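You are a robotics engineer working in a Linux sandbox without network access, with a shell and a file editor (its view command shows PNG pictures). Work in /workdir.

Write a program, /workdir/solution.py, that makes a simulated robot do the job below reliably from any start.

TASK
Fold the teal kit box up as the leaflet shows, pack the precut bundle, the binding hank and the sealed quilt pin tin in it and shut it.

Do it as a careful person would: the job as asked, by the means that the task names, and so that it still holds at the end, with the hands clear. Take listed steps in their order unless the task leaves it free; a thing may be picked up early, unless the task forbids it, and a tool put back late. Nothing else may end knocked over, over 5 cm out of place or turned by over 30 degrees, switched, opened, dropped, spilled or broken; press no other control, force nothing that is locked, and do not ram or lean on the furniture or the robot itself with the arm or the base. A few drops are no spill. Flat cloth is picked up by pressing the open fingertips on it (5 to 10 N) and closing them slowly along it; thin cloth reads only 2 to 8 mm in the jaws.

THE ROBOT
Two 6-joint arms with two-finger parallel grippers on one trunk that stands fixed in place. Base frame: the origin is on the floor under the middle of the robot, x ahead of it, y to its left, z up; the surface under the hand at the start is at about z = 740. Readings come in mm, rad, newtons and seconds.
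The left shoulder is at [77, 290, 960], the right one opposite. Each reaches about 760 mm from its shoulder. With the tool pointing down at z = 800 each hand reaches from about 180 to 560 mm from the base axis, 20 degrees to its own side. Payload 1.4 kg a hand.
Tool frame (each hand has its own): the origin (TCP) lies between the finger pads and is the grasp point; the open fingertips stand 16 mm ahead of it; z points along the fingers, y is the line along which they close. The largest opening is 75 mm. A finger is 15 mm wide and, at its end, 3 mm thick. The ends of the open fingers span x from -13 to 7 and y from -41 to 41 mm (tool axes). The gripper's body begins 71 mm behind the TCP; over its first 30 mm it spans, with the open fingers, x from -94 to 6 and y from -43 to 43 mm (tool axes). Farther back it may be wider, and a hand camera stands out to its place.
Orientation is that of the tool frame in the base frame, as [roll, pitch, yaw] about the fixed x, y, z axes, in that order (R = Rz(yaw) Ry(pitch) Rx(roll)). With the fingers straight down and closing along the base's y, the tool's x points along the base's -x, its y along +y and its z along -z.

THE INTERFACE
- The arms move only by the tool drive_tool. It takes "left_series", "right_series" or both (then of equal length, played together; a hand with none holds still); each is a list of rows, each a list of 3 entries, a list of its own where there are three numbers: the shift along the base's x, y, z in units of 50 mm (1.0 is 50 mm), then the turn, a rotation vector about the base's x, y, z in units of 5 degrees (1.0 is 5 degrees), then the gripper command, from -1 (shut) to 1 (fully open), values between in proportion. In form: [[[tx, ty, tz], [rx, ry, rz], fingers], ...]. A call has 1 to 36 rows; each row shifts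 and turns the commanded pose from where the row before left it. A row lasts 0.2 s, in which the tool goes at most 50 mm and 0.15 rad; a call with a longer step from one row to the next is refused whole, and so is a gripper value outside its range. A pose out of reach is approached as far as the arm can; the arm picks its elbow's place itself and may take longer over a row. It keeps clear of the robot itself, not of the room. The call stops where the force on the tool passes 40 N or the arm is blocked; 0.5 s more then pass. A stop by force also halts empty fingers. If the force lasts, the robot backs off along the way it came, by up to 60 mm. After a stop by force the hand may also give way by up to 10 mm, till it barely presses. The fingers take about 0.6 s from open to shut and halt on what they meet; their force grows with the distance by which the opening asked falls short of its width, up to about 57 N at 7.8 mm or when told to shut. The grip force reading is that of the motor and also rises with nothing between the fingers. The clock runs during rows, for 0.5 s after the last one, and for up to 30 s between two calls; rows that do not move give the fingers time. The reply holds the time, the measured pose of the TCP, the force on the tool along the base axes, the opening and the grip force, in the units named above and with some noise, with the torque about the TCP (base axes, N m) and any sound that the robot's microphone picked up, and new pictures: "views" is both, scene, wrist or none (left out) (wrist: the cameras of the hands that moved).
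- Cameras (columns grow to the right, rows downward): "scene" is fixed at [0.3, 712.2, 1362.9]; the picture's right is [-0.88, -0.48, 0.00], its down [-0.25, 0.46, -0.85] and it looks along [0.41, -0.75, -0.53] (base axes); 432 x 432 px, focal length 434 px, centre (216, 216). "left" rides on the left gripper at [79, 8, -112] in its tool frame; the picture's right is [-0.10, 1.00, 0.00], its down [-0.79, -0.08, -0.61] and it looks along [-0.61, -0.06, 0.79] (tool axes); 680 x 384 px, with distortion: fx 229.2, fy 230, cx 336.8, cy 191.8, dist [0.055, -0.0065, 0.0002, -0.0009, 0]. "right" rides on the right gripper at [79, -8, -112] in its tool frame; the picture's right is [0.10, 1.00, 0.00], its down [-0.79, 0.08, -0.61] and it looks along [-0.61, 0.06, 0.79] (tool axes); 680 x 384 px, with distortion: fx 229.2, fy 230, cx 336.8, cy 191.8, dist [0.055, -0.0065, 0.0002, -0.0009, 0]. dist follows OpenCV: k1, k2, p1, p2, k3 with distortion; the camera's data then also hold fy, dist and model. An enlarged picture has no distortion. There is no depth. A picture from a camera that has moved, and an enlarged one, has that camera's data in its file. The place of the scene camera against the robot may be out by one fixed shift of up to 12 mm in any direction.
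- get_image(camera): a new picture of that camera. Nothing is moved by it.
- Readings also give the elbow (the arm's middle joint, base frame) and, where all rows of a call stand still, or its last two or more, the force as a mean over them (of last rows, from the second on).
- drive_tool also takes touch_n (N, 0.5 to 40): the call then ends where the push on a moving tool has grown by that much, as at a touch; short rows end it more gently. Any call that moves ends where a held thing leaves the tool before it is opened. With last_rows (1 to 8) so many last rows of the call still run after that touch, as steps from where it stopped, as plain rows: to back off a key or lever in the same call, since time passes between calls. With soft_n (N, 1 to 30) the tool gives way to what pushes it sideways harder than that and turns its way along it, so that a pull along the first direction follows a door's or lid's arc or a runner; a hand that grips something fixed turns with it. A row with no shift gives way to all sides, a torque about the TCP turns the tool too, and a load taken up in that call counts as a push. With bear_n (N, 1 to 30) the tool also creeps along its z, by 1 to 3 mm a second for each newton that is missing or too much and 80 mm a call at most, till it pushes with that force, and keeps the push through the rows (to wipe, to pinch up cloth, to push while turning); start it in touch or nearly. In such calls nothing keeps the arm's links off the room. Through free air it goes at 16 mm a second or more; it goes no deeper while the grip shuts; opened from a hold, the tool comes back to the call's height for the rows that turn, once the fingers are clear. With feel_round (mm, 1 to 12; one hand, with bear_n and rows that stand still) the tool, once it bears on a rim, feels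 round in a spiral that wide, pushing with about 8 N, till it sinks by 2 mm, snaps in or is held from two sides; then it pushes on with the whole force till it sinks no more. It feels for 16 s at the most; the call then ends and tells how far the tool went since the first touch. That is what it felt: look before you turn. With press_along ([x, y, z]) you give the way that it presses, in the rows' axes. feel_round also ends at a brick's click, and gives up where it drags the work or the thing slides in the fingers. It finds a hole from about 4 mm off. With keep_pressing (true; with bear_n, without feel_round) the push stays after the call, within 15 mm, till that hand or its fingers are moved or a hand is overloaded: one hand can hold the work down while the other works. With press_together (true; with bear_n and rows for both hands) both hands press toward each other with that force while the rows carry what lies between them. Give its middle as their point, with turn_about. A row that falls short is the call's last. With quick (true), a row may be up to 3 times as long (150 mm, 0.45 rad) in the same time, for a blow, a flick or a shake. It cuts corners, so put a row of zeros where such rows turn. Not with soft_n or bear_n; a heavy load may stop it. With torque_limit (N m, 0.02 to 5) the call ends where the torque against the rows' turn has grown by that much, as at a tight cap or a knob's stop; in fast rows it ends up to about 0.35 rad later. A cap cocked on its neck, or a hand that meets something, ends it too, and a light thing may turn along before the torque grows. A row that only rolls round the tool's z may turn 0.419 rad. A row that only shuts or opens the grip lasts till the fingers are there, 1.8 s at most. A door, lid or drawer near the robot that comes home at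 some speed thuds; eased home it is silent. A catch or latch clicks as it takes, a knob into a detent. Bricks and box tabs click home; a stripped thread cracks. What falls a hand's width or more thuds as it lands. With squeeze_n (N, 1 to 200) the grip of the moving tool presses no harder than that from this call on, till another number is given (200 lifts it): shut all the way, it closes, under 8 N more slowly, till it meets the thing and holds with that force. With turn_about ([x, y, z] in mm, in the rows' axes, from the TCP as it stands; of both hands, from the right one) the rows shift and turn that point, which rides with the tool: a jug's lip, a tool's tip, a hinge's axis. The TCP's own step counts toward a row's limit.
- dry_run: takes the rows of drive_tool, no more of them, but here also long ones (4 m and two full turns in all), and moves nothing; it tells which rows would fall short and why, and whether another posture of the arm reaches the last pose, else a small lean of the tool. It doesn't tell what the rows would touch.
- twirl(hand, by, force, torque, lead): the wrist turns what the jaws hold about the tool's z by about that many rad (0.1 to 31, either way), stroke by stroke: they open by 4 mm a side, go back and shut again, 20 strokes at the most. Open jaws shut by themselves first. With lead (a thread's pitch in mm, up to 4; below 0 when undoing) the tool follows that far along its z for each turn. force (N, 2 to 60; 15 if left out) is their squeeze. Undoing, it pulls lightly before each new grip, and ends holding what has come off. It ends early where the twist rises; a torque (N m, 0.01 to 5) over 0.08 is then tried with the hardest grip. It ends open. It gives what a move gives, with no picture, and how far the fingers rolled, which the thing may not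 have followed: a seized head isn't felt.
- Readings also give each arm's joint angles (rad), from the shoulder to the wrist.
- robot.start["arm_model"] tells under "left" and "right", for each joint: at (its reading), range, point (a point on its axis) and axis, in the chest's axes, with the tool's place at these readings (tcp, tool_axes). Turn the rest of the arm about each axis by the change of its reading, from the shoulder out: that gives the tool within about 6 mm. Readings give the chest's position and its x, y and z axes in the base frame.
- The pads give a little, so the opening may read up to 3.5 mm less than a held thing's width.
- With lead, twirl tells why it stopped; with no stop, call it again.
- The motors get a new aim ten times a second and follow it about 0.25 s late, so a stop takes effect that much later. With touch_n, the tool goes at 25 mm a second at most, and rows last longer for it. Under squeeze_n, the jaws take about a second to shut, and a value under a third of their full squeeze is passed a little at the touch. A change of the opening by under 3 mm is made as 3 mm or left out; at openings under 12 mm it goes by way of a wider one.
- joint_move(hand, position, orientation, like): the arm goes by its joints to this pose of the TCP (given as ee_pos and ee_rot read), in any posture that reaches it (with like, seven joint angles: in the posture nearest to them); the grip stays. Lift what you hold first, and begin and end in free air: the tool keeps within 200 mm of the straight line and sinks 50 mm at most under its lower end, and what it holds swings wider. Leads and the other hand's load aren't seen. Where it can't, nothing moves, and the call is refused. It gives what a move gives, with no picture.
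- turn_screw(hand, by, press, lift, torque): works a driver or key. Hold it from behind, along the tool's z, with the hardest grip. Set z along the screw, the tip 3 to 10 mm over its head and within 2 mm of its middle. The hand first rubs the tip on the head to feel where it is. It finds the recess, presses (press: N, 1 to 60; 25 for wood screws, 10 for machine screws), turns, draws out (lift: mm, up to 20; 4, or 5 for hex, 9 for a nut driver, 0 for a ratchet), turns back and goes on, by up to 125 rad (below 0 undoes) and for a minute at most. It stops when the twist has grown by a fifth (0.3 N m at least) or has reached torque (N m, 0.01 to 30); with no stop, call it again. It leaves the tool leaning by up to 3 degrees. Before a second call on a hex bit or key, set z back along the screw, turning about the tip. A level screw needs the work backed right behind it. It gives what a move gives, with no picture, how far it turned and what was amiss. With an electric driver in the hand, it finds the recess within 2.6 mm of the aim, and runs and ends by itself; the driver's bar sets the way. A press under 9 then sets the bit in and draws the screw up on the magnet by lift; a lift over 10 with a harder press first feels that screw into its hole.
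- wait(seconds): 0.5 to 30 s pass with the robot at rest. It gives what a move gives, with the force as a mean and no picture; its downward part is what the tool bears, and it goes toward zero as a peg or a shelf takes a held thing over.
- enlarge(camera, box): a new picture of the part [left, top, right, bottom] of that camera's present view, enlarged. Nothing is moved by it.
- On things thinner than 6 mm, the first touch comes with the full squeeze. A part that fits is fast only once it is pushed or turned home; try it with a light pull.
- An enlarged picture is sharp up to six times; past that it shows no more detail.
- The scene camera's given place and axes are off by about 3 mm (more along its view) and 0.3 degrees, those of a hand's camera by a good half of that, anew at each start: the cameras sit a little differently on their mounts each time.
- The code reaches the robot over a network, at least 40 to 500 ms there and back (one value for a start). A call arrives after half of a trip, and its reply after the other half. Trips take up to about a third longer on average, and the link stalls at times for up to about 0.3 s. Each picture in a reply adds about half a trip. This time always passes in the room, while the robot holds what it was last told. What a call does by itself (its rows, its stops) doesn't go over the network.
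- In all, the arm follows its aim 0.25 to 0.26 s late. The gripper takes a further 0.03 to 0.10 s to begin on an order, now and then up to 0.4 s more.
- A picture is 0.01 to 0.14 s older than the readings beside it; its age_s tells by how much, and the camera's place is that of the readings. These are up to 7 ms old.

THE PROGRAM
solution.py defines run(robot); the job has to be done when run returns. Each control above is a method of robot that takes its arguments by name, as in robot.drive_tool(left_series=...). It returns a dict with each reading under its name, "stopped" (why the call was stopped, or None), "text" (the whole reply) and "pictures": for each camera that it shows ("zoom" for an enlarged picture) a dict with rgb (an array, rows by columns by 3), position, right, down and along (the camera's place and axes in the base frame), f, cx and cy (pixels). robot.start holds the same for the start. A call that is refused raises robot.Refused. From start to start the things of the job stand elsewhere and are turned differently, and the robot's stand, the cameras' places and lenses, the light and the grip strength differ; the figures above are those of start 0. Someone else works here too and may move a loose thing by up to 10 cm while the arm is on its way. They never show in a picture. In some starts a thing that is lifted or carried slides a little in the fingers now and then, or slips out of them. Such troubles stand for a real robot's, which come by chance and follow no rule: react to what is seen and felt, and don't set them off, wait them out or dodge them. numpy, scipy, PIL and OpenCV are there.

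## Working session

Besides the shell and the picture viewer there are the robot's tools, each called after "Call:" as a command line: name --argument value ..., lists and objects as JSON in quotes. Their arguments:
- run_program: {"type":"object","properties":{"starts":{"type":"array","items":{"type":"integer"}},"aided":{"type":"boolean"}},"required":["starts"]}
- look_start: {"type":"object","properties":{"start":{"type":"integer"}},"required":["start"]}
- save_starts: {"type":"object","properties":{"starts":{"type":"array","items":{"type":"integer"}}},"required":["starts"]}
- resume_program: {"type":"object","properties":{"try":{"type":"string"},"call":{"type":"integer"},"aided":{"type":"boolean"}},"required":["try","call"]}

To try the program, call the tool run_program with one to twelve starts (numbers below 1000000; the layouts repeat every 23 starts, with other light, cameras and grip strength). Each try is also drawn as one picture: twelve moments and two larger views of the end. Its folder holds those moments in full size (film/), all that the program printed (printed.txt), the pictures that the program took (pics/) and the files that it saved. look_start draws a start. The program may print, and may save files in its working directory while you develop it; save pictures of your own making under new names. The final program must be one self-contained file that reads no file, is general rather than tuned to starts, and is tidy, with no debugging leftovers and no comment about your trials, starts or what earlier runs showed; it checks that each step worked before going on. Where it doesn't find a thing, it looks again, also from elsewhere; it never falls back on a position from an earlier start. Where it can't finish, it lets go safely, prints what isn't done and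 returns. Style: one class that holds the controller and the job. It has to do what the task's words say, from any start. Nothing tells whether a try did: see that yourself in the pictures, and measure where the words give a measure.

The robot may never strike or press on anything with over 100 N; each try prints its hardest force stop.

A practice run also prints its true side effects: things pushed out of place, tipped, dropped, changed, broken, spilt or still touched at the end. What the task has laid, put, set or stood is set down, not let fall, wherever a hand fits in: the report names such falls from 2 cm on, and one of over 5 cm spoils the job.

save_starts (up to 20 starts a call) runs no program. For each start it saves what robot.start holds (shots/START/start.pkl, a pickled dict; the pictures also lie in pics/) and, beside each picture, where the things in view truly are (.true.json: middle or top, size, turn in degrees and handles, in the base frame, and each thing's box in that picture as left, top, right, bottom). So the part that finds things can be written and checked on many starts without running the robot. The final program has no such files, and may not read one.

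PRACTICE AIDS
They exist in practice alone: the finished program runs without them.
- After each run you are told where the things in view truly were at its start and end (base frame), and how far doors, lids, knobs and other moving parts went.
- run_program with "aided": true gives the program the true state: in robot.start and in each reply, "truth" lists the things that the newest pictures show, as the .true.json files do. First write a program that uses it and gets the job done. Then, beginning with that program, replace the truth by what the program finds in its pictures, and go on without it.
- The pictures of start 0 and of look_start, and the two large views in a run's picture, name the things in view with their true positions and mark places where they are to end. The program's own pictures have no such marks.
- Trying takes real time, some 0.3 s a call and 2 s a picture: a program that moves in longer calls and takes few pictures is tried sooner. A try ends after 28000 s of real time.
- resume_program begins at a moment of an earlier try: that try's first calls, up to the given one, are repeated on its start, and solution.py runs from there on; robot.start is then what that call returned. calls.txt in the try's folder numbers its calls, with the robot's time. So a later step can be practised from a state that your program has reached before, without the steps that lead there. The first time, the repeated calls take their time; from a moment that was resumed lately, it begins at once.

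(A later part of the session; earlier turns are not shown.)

```bash
cd /workdir && wc -l src/*.py && cat src/a_head.py
```

```text
   163 src/a_head.py
   384 src/b_arm.py
   331 src/c_see.py
    33 src/chain.py
   290 src/d_fold.py
   123 src/d_shut.py
    73 src/dev.py
     3 src/e1.py
     2 src/e2.py
     4 src/e3.py
   100 src/geo.py
   105 src/lib0.py
   145 src/lib1.py
    35 src/model0.py
    41 src/opt.py
  1832 total
"""Folds the teal kit box, packs the bundle, the hank and the tin in it and shuts it.

Lengths are in mm and forces in N. The box frame lies on the table under the middle of the base panel,
with x along the width of the box (to the right, seen from its front) and y toward the lid.
"""
from collections import namedtuple
from contextlib import suppress

import cv2
import numpy as np
from scipy.ndimage import minimum_filter1d
from scipy.optimize import least_squares
from scipy.spatial.transform import Rotation

TABLE = 740.0
UP = np.array([0.0, 0.0, 1.0])
SIDE = {'left': 1, 'right': -1}
OTHER = {'left': 'right', 'right': 'left'}
TIP = np.array([0.0, 0.0, 16.0])
DOWN = np.diag([-1.0, 1.0, -1.0])
LIMITS = np.array([[-2.583, 3.019], [-1.535, 2.059], [0.65, 3.054], [-1.535, 1.535], [0.035, 3.106], [-2.059, 2.059]])
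JOINT_STIFFNESS = np.array([80, 80, 80, 10, 10, 10]) * 1000.0
JOINT_LAG = np.array([0.009, 0.023, 0.015, 0.010, 0.015, 0.013])
BACKLASH = np.array([0.003, 0.001, 0.0, 0.0, 0.002, 0.002])
BIAS_DOUBT = np.repeat([0.06, 12, 0.012, 1.5, 0.003], [6, 3, 1, 3, 3])  # joint zeros, shift, scale, camera place and turn
LEVER = np.array([450, 450, 350, 260, 200, 130])  # roughly how far a hand moves for a radian of each joint
MOST_WIND = 0.155  # rad between a joint and its command; with more the arm counts as blocked
CREASE_STIFFNESS = 0.025  # N mm per degree and per mm of crease

Aim = namedtuple('Aim', 'tip axes gap force')
Panel = namedtuple('Panel', 'parent hinge axis outline')
View = namedtuple('View', 'camera rgb teal hidden place axes focal centre')
Edges = namedtuple('Edges', 'panel flat pixel normal width')
Fit = namedtuple('Fit', 'box folds views spread found expected')


class Setback(Exception):
    """A step did not go as planned."""


class Slip(Setback):
    """A move ended early because something that was between the fingers has left them."""


def vec(*values):
    return np.array(values, float)


def unit(v):
    return np.asarray(v, float) / np.linalg.norm(v)


def turn(axis, angle):
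    """Rotation matrices about x (0), y (1) or z (2); the angle may be an array."""
    c, s = np.cos(angle), np.sin(angle)
    i, j = (axis + 1) % 3, (axis + 2) % 3
    out = np.zeros(np.shape(angle) + (3, 3))
    out[..., axis, axis] = 1
    out[..., i, i] = out[..., j, j] = c
    out[..., j, i], out[..., i, j] = s, -s
    return out


def spin(rotation_vector):
    return Rotation.from_rotvec(rotation_vector).as_matrix()


def twist(axes, reference):
    """The rotation vector that takes reference to axes."""
    return Rotation.from_matrix(axes @ np.swapaxes(reference, -1, -2)).as_rotvec()


def wrap(degrees, period=360):
    return (degrees + period / 2) % period - period / 2


def leaning(heading, lean, roll=0):
    """Tool axes: the fingers point toward heading, lean degrees off plumb; at roll 0 the camera trails."""
    return turn(2, np.radians(heading)) @ turn(1, -np.radians(lean)) @ turn(2, np.radians(roll)) @ DOWN


def sided(side, point, axes):
    """A point and tool axes that are given for the left half of the box, mirrored for the right half."""
    s = SIDE[side]
    return vec(s, 1, 1) * point, np.diag([s, 1, 1]) @ axes @ np.diag([1, s, 1])


def die_cut():
    """The panels of the blank, each with its crease and its outline (anticlockwise) as it lies flat."""
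    def both(half):
        return np.array(half + [(-x, y) for x, y in half[::-1]])

    def flipped(outline, sx, sy=1):
        return (np.array(outline) * (sx, sy))[::sx * sy]

    ear = [(95, 61.8), (145.3, 61.8), (149.3, 66.2), (149.3, 99), (124.3, 112.7), (95, 114.7)]
    wing = [(87, 119.5), (97.5, 121.7), (107.5, 129), (120.5, 145), (135.7, 167.5), (135.7, 207), (87, 224)]
    outer = [(98.2, -59), (104, -60.3), (156.4, -60.3), (156.4, 60.3), (104, 60.3), (98.2, 59)]
    top = [(156.4, -56), (163.1, -56), (163.1, 56), (156.4, 56)]
    inner = [(163.1, -56), (219, -53.3), (219, 53.3), (163.1, 56)]
    panels = {
        'base': Panel(None, (0, -116.5), (1, 0), both([(98.2, -59), (98.2, 59)])),
        'front': Panel('base', (0, -59), (-1, 0),
                       both([(4, -107.3), (8.6, -110.6), (10.5, -116.5), (95.5, -116.5), (95.5, -59)])),
        'back': Panel('base', (0, 59), (1, 0), both([(95.3, 59), (95.3, 117.2)])),
        'lid': Panel('back', (0, 117.2), (1, 0), both([(87.3, 117.2), (87.3, 231.7)])),
        'tuck': Panel('lid', (0, 231.7), (1, 0),
                      both([(82.5, 231.7), (82.5, 261), (80.8, 269.4), (76, 276.6), (69, 281.3), (60.5, 283)]))}
    for side, sx in (('left', -1), ('right', 1)):
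        for name, parent, x, outline, sy in (
                ('front ear', 'front', 95, ear, -1), ('back ear', 'back', 95, ear, 1), ('wing', 'lid', 87, wing, 1),
                ('outer', 'base', 98.2, outer, 1), ('top', f'{side} outer', 156.4, top, 1),
                ('inner', f'{side} top', 163.1, inner, 1)):
            panels[f'{side} {name}'] = Panel(parent, (sx * x, 0), (0, -sx), flipped(outline, sx, sy))
    return panels


def panel_at(points):
    """The number of the panel at points of the flat blank, or -1."""
    column, row = np.moveaxis(np.clip(points + 300.5, 0, 599).astype(int), -1, 0)
    return LAYOUT[row, column]


def layout():
    image = np.full((600, 600), -1, np.int16)
    for number, panel in enumerate(PANELS.values()):
        cv2.fillPoly(image, [np.round(panel.outline + 300).astype(np.int32)], number)
    return image


def rim_points(step=5):
    """Points along the outline of every panel: the panel's number, x, y, the outward normal and whether it is cut there."""
    rows = []
    for number, (name, panel) in enumerate(PANELS.items()):
        joined = [k for k, (other, it) in enumerate(PANELS.items()) if other == panel.parent or it.parent == name]
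        for a, b in zip(panel.outline, np.roll(panel.outline, -1, 0)):
            count, outward = max(1, round(np.linalg.norm(b - a) / step)), unit(b - a)[::-1] * (1, -1)
            for point in a + np.outer((np.arange(count) + 0.5) / count, b - a):
                rows.append((number, *point, *outward, panel_at(point + 1.5 * outward) not in joined))
    return np.array(rows)


def project(view, points):
    """Pixels and depths of points."""
    local = (points - view.place) @ view.axes
    return view.centre + view.focal * local[..., :2] / np.maximum(local[..., 2:], 1), local[..., 2]


def sample(image, pixels, outside=0):
    if not pixels.size:
        return np.zeros(pixels.shape[:-1] + image.shape[2:])
    grid = np.clip(pixels, -9, 9000).astype(np.float32).reshape(len(pixels), -1, 2)
    return cv2.remap(image, grid, None, cv2.INTER_LINEAR, borderValue=outside).reshape(pixels.shape[:-1] + image.shape[2:])


def nudged(view, change):
    """A view whose camera is shifted and then turned about its own place."""
    return view._replace(place=view.place + change[:3], axes=spin(change[3:]) @ view.axes)


PANELS = die_cut()
LAYOUT = layout()
RIM = rim_points()
```

```bash
cd /workdir && cat src/c_see.py
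```

```text
    # ---------------------------------------------------------------- seeing the card

    def mount(self, hand):
        """The place and axes of a hand's camera from its fingertips, as the robot gives them."""
        picture = (self.robot.start.get('pictures') or {}).get(hand) or self.call('get_image', camera=hand)['pictures'][hand]
        tool = Rotation.from_euler('xyz', self.reading[hand + '_ee_rot']).as_matrix()
        axes = np.column_stack([picture[key] for key in ('right', 'down', 'along')])
        return (np.array(picture['position']) - self.reading[hand + '_ee_pos']) @ tool - TIP, tool.T @ axes

    def camera_pose(self, hand, q, bias=None):
        bias = self.bias[hand] if bias is None else bias
        tip, tool = self.forward(hand, q, bias)
        return tip + tool @ (self.mounts[hand][0] + bias[10:13]), tool @ spin(bias[13:]) @ self.mounts[hand][1]

    def see(self, *cameras):
        views = []
        for camera in cameras:
            for _ in range(4):
                before = [self.joints(hand) for hand in SIDE if hand == camera]
                picture = self.call('get_image', camera=camera)['pictures'][camera]
                if not before or np.abs(self.joints(camera) - before[0]).max() < 0.0025:
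                    break
                self.call('wait', seconds=0.5)
            views.append(self.view(camera, picture))
        return views

    def view(self, camera, picture):
        """A picture without distortion, with how teal each pixel is and which ones the arms hide."""
        rgb, focal, centre = picture['rgb'], picture['f'], vec(picture['cx'], picture['cy']) - 0.5
        hidden = np.zeros(rgb.shape[:2], np.uint8)
        if picture.get('dist') is not None:
            ideal = np.array([[focal, 0, centre[0]], [0, focal, centre[1]], [0, 0, 1]])
            lens = ideal + np.diag([0, picture['fy'] - focal, 0])
            rgb, inside = (cv2.undistort(image, lens, np.array(picture['dist'], float), None, ideal) for image in (rgb, hidden + 9))
            hidden = cv2.dilate((inside < 9).astype(np.uint8), np.ones((5, 5)))
        if camera in SIDE:
            place, axes = self.camera_pose(camera, self.joints(camera))
        else:
            place, axes = np.array(picture['position']), np.column_stack([picture[key] for key in ('right', 'down', 'along')])
        red, green, blue = np.moveaxis(cv2.GaussianBlur(rgb.astype(np.float32), (0, 0), 0.6), -1, 0)
        teal = (np.minimum(green, 1.15 * blue) - red) / (green + 14)
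        view = View(camera, rgb, teal, hidden, place, axes, focal, centre)
        hidden[self.arms_in(view, {hand: self.joints(hand) for hand in SIDE}) & (teal < 0.2)] = 1
        return view

    def arms_in(self, view, postures):
        arms = np.zeros(view.hidden.shape, np.uint8)
        for hand, q in postures.items():
            centres, radii = self.spheres(hand, q[None], self.gap[hand])
            for pixel, depth, radius in zip(*project(view, centres[0]), radii + (6 if hand == view.camera else 14)):
                if depth > 1.3 * radius and np.abs(pixel).max() < 3000:
                    cv2.circle(arms, tuple(pixel.astype(int).tolist()), int(view.focal * radius / depth), 1, -1)
        return arms > 0

    def placed_panels(self, box, folds):
        """Rotations and shifts, stacked, that take the flat panels to their places in the base frame."""
        origin, frame = self.box_frame(box)
        axes, shifts = map(np.array, zip(*self.panel_frames(folds).values()))
        return frame @ axes, origin + shifts @ frame.T

    @staticmethod
    def faces_seen(view, axes, shifts):
        """For each panel the height in the flat blank of the face that is turned to the camera."""
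        return 3.0 * (np.einsum('ij,ij->i', view.place - shifts, axes[..., 2]) > 1.5)

    def silhouette(self, view, axes, shifts, scale=1):
        mask = np.zeros([size // scale for size in view.hidden.shape], np.uint8)
        for panel, turned, shift, face in zip(PANELS.values(), axes, shifts, self.faces_seen(view, axes, shifts)):
            corners = panel.outline @ turned[:, :2].T + shift + face * turned[:, 2]
            depth = (corners - view.place) @ view.axes[:, 2] - 15
            if depth.min() < 0:
                cut = [[a] * bool(da > 0) + [a + (b - a) * da / (da - db)] * bool(da * db < 0)
                       for a, b, da, db in zip(corners, np.roll(corners, -1, 0), depth, np.roll(depth, -1) + 1e-9)]
                corners = np.array(sum(cut, []))
            if len(corners):
                pixels = (project(view, corners)[0] + 0.5) / scale - 0.5
                cv2.fillPoly(mask, [np.round(pixels * 8).astype(np.int32)], 1, shift=3)
        return mask

    def edges_seen(self, view, axes, shifts, mask):
        """The points of the rim that a view should show, given the box's silhouette in it.

        Against the room they show as the teal's edge (width 0), against other card as the stripe of the cut.
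        """
        panel, numbers = RIM[:, 0].astype(int), np.arange(len(PANELS))[:, None]
        eyes = np.einsum('ij,ijk->ik', view.place - shifts, axes)
        flat = np.column_stack([RIM[:, 1:3], self.faces_seen(view, axes, shifts)[panel]])
        steps = flat, flat + RIM[:, [4, 3, 3]] * (-1, 1, 0), flat + RIM[:, [3, 4, 4]] * (1, 1, 0), flat * (1, 1, -1) + 3 * UP
        points = np.einsum('nij,knj->kni', axes[panel], np.array(steps)) + shifts[panel]
        (pixel, ahead, beyond, behind), depth = project(view, points)
        normal = (ahead - pixel)[:, ::-1] * (1, -1)
        normal *= (np.sign(((beyond - pixel) * normal).sum(1)) / (np.linalg.norm(normal, axis=1) + 1e-9))[:, None]
        width = np.maximum(((behind - pixel) * normal).sum(1), 0)
        across = pixel[:, None] + normal[:, None] * (vec(-4, -2, 2, 4) + np.outer(width, (0, 0, 1, 1)))[..., None]
        scale = len(view.hidden) / len(mask)
        card = sample(mask, (across + 0.5) / scale - 0.5) > 0
        stripe = card.all(1) & (width > 0.9) & (RIM[:, 5] > 0)
        border = (card == (1, 1, 0, 0)).all(1) & (view.rgb is None or sample(view.rgb, across[:, 1]).max(-1) > 14)
        shown = np.flatnonzero((stripe | border) & (depth[0] > 30) & ~sample(view.hidden, across, 1).any(1))
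        rays = (points[0, shown] - view.place) @ axes
        share = (1.5 - eyes[:, 2:]) / (rays[..., 2] + 1e-9)
        met = (panel_at(eyes[:, None, :2] + share[..., None] * rays[..., :2]) == numbers) & (numbers != panel[shown])
        shown = shown[~(met & (share > 0) & (share < 1 - 2 / depth[0, shown])).any(0)]
        flat[stripe, 2] = 1.5
        width *= stripe
        return Edges(*(part[shown] for part in (panel, flat, pixel + normal * width[:, None] / 2, normal, width)))

    @staticmethod
    def match_edges(view, edges, span):
        """The edges that the picture shows within span pixels, moved to where it shows them."""
        offsets = np.arange(-span, span + 0.1, 0.25)
        line = edges.pixel[:, None] + edges.normal[:, None] * offsets[:, None]
        side = (edges.normal * np.where(edges.width, 1.8 + edges.width / 2, 1)[:, None])[:, None]
        along = (edges.normal[:, ::-1] * (1, -1) * edges.width[:, None])[:, None]
        inner, outer = sample(view.teal, line - side, np.nan), sample(view.teal, line + side, np.nan)
        middle = sum(sample(view.teal, line + k * along + j * side, np.nan) for k in (-0.7, 0, 0.7) for j in (-0.25, 0.25)) / 6
        drop = np.where(edges.width[:, None], np.minimum(inner, outer) - middle, inner - outer)
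        drop = np.nan_to_num(drop) * (sample(view.hidden, line, 1) == 0)
        best = np.arange(len(drop)), np.argmax(drop * np.exp(-0.5 * (offsets / span) ** 2), 1)
        return Edges(*(part[drop[best] > 0.12] for part in edges._replace(pixel=line[best])))

    def fit(self, views, doubts, box_doubt=(8, 8, 3), camera_doubt=1.5, spans=(8, 5, 3, 3)):
        """Fits the box's pose, the creases named in doubts and the cameras' poses to the edges in the pictures.

        Doubts are in mm and degrees. A view without a picture is taken to show what it should.
        """
        camera_doubts = np.repeat([camera_doubt, camera_doubt / 300], 3)
        scale = np.concatenate([box_doubt, list(doubts.values())] + [camera_doubts] * len(views))
        first = 3 + len(doubts)

        def unpack(x):
            x = x * scale
            return (self.box + x[:3], {name: self.fold[name] + change for name, change in zip(doubts, x[3:])},
                    [nudged(view, change) for view, change in zip(views, x[first:].reshape(-1, 6))])

        def misfits(x):
            box, folds, cameras = unpack(x)
            axes, shifts = self.placed_panels(box, folds)
            return np.concatenate([
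                ((project(view, np.einsum('nij,nj->ni', axes[panel], flat) + shifts[panel])[0] - pixel) * normal).sum(1)
                for view, (panel, flat, pixel, normal, _) in zip(cameras, matches)])

        x = np.zeros(len(scale))
        for span in spans:
            box, folds, cameras = unpack(x)
            placed = self.placed_panels(box, folds)
            expected = [self.edges_seen(view, *placed, self.silhouette(view, *placed)) for view in cameras]
            matches = [edges if view.teal is None else self.match_edges(view, edges, span) for view, edges in zip(cameras, expected)]
            here = misfits(x)
            slopes = np.column_stack([(misfits(x + 1e-3 * step) - here) / 1e-3 for step in np.eye(len(x))])
            change = np.zeros(len(x))
            for width in span * vec(1, 0.5, 0.25, 0.17, 0.17):
                weighted = slopes.T / (1 + ((here + slopes @ change) / width) ** 2) / (0.5 * span) ** 2
                change = -np.linalg.solve(weighted @ slopes + np.eye(len(x)), weighted @ here + x)
            x = x + change
        spread = np.sqrt(np.diag(np.linalg.inv(weighted @ slopes + np.eye(len(x))))) * scale
        found = np.concatenate([edges.panel for edges in matches])[np.abs(misfits(x)) < 1.5]
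        counts = (np.bincount(panels, minlength=len(PANELS)) for panels in (found, np.concatenate([edges.panel for edges in expected])))
        return Fit(*unpack(x), spread[:first], *counts)

    @staticmethod
    def evidence(view):
        """For each pixel: 1 where it shows the card, -1 where it does not and 0 where that is unknown."""
        teal = cv2.morphologyEx(view.teal, cv2.MORPH_CLOSE, np.ones((5, 5)))
        lit = np.clip((view.rgb.max(-1) - 10.0) / 25, 0, 1).astype(np.float32)
        return np.clip((teal - 0.22) / 0.08, -lit, 1) * (view.hidden == 0)

    def search(self, views, doubts, box_doubt):
        """Tries out poses and creases, one at a time, for those that cover the teal and the stripes of the cuts best."""
        shrunk = [cv2.resize(self.evidence(view), None, fx=0.25, fy=0.25, interpolation=cv2.INTER_AREA) for view in views]
        stripes = []
        for view in views:
            thin = cv2.morphologyEx(cv2.GaussianBlur(view.teal, (0, 0), 0.8), cv2.MORPH_BLACKHAT, np.ones((11, 11)))
            stripes.append(np.maximum(1 - cv2.distanceTransform((thin < 0.25).astype(np.uint8), cv2.DIST_L2, 3) / 6, 0) - 0.4)
        start, scale = np.r_[self.box, [self.fold[name] for name in doubts]], np.r_[box_doubt, list(doubts.values())]

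        def cover(x):
            placed, total = self.placed_panels(x[:3], dict(zip(doubts, x[3:]))), -2 * (((x - start) / scale) ** 2).sum()
            for view, teal, stripe in zip(views, shrunk, stripes):
                mask = self.silhouette(view, *placed, 4)
                total += (mask * teal).sum()
                if doubts:
                    edges = self.edges_seen(view, *placed, mask)
                    total += sample(stripe, edges.pixel) @ np.minimum(edges.width, 3)
            return total

        steps = list(np.diag(scale))
        for k, name in enumerate(doubts, 3):
            if PANELS[name].parent in doubts and PANELS[name].axis == PANELS[PANELS[name].parent].axis:
                parent = 3 + list(doubts).index(PANELS[name].parent)
                steps.append(min(scale[k], scale[parent]) * (np.eye(len(scale))[parent] - np.eye(len(scale))[k]))
        x = start
        for share in (3, 2, 0.8, 0.3):
            for step in sorted(steps, key=lambda step: -step.max() * (share < 3 or not step[:3].any())):
                count = 1 + 2 * int(np.clip(share * step.max() / 5, 2, 20))
                x = max((x + t * step for t in np.linspace(-share, share, count)), key=cover)
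        self.box = x[:3]
        self.fold.update(zip(doubts, x[3:]))

    def find_blank(self, views):
        """Slides and turns the flat blank's shape over the teal as it lies on the table."""
        cell, half = 5, 60
        grid = np.stack(np.meshgrid(np.arange(-30, 1000, cell), np.arange(-650, 650, cell), TABLE + 3.0), -1)[:, :, 0]
        teal = 0
        for view in views:
            pixel, depth = project(view, grid)
            teal = teal + sample(self.evidence(view), pixel) * (depth > 30)
        found = []
        for yaw in range(-180, 180, 4):
            shape = np.zeros((2 * half + 1,) * 2, np.float32)
            for panel in PANELS.values():
                cv2.fillPoly(shape, [np.round(panel.outline @ turn(2, np.radians(yaw))[:2, :2].T / cell + half).astype(np.int32)], 1)
            _, score, _, (column, row) = cv2.minMaxLoc(cv2.matchTemplate(teal.astype(np.float32), shape, cv2.TM_CCORR))
            found.append((score / shape.sum(), *grid[row + half, column + half, :2], yaw))
        if max(found)[0] < 0.3:
            raise Setback('the blank is not to be seen')
        self.box = np.array(max(found)[1:])

    def find_table_edge(self, views):
        """The table's front edge runs along y; it is where the pictures change most from one x to the next."""
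        xs, change = np.arange(190.0, 390), 0
        grid = np.stack(np.meshgrid(xs, np.arange(-380.0, 500, 8), TABLE), -1)[:, :, 0]
        for view in views:
            pixel, depth = project(view, grid)
            plain = (sample(view.hidden, pixel, 1) == 0) & (depth > 30) & (sample(view.teal, pixel) < 0.15)
            shade = np.log(sample(view.rgb, pixel) + 12.0)
            steps = np.minimum(np.linalg.norm(shade[:, 6:] - shade[:, :-6], axis=-1), 1.5)
            change = change + (steps * (plain[:, 6:] & plain[:, :-6])).sum(0)
        self.table_edge = xs[3 + np.argmax(change)]

    def survey_poses(self, hand, count):
        """Postures of an arm, as unlike as may be, in which its camera sees the blank from near by."""
        middle, options = self.aim(vec(0, 50, 0), DOWN).tip, []
        for _ in range(4000):
            tip = self.random.uniform((280, -100, 815), (590, 240, 890)) * (1, SIDE[hand], 1)
            axes = turn(2, self.random.uniform(-1.3, 1.3)) @ self.natural(hand, tip, *self.random.uniform((0, -100), (58, 100)))
            sight = unit(middle - tip - axes @ self.mounts[hand][0])
            if sight @ axes @ self.mounts[hand][1] @ unit((0, -0.2, 1)) > 0.88 and sight[2] < -0.55:
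                q = self.inverse(hand, tip, axes)
                if self.joint_room(q) > 0.12 and self.clearances(hand, q[None], 0).min() > 35:
                    options.append(q)
        poses = sorted(options, key=lambda q: self.camera_pose(hand, q)[1][2, 2])[:1]
        while 0 < len(poses) < count:
            poses.append(max(options, key=lambda q: min(np.linalg.norm((q - p) * (3, 3, 3, 1.5, 1.5, 1)) for p in poses)))
        return poses[:1] + sorted(poses[1:], key=lambda q: q[5])

    def calibrate(self):
        """Learns how each arm's true pose differs from its readings, from pictures of the flat blank."""
        guess, sightings = self.box.copy(), {hand: [] for hand in SIDE}
        scale = np.r_[7, 7, 1, BIAS_DOUBT, BIAS_DOUBT]

        def misfits(x):
            origin, frame = self.box_frame(guess + x[:3] * scale[:3])
            rows = [np.zeros((0, 6))]
            for hand, bias in zip(SIDE, (x * scale)[3:].reshape(2, -1)):
                if sightings[hand]:
                    q, places, axes = map(np.array, zip(*sightings[hand]))
                    place, turned = self.camera_pose(hand, q, bias)
                    swing = twist(frame @ axes, turned)
                    rows.append(np.hstack([origin + places @ frame.T - place + np.cross(swing, 150 * turned[..., 2]), 200 * swing]))
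            return np.concatenate(rows)

        x = np.zeros(len(scale))
        for hand in SIDE:
            for q in self.survey_poses(hand, 11):
                self.travel(hand, Aim(*self.forward(hand, q), 0.0, np.zeros(3)))
                views = self.see(hand)
                self.search(views, {}, (15, 15, 4))
                _, _, (view,), errors, spread = self.fit(views, {}, (0.01,) * 3, 25, (20, 14, 10, 7, 4, 3, 3))
                if (np.abs(errors) < 1).sum() > max(90, 0.75 * len(errors)):
                    sightings[hand].append((self.joints(hand), self.in_box(view.place), self.box_frame()[1].T @ view.axes))
                    x = least_squares(lambda x: np.r_[misfits(x).ravel(), x], x, loss='soft_l1', f_scale=1.5, max_nfev=8).x
                    self.bias = dict(zip(SIDE, (x * scale)[3:].reshape(2, -1)))
                self.box = guess + x[:3] * scale[:3]
            self.park(hand)
        errors = np.linalg.norm(misfits(x), axis=1)
        self.log('calibrated', [len(s) for s in sightings.values()], np.sort(errors), self.box, self.bias)
        if min(map(len, sightings.values())) < 6 or np.percentile(errors, 80) > 5:
            raise Setback('the pictures of the blank do not agree')

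    def viewpoints(self, hand, point, count):
        """Postures of an arm, picked at random, in which its camera has a point in view ahead of the fingers."""
        options = []
        for _ in range(150 * count):
            heading, dip, roll, far = self.random.uniform((-180, 42, -110, 230), (180, 88, 110, 400))
            sight = leaning(heading, 90 - dip, roll)
            axes = sight @ turn(1, np.radians(18))
            q = self.inverse(hand, point - far * sight[:, 2] - axes @ self.mounts[hand][0], axes)
            if self.joint_room(q) > 0.12 and self.clearances(hand, q[None], self.gap[hand]).min() > 50:
                options.append(q)
            if len(options) == count:
                break
        return options

    def take_stand(self, hand, doubts, box_doubt, earlier):
        """Moves a hand to where its picture will tell most about the box, beyond what earlier views tell."""
        placed = self.placed_panels(self.box, {})
        middles = [axes[:, :2] @ panel.outline.mean(0) + shift
                   for (name, panel), axes, shift in zip(PANELS.items(), *placed) if name == 'base' or name in doubts]

        def imagined(q):
            view = View(hand, None, np.zeros((340, 620)), None, *self.camera_pose(hand, q), 229, vec(310, 170))
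            return view._replace(teal=self.silhouette(view, *placed).astype(np.float32),
                                 hidden=self.arms_in(view, self.target | {hand: q}).astype(np.uint8))

        def cost(q):
            spread = self.fit(earlier + [imagined(q)], doubts, box_doubt, 1.5, (4,))[-1]
            return np.log(spread ** 2 + 1).sum() + np.linalg.norm((q - self.target[hand]) * LEVER) / 800

        for q in sorted(self.viewpoints(hand, np.mean(middles, 0), 24), key=cost)[:3]:
            with suppress(Setback):
                self.travel(hand, Aim(*self.forward(hand, q), self.gap[hand], np.zeros(3)))
                return [imagined(q)]
        return []

    def inspect(self, *hands, box=(8, 8, 4), doubts=None):
        """Looks at the box with free hands, from well chosen places."""
        earlier = []
        for hand in hands:
            earlier += self.take_stand(hand, doubts or {}, box, earlier)
        return self.look(*hands, box=box, doubts=doubts)

    def look(self, *cameras, box=(6, 6, 2), doubts=None):
        """Brings the pose of the box and its creases up to date; doubts says how far off they may be."""
        views, doubts = self.see(*cameras), doubts or {}
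        self.search(views, {name: doubt for name, doubt in doubts.items() if doubt > 4}, box)
        self.box, folds, views, errors, spread = self.fit(views, doubts, box, 1.5, (8, 5, 3, 3))
        self.fold.update(folds)
        self.log('  seen', len(errors), (np.abs(errors) < 1).mean().round(2), spread[:3 + len(doubts)])
        return views
```

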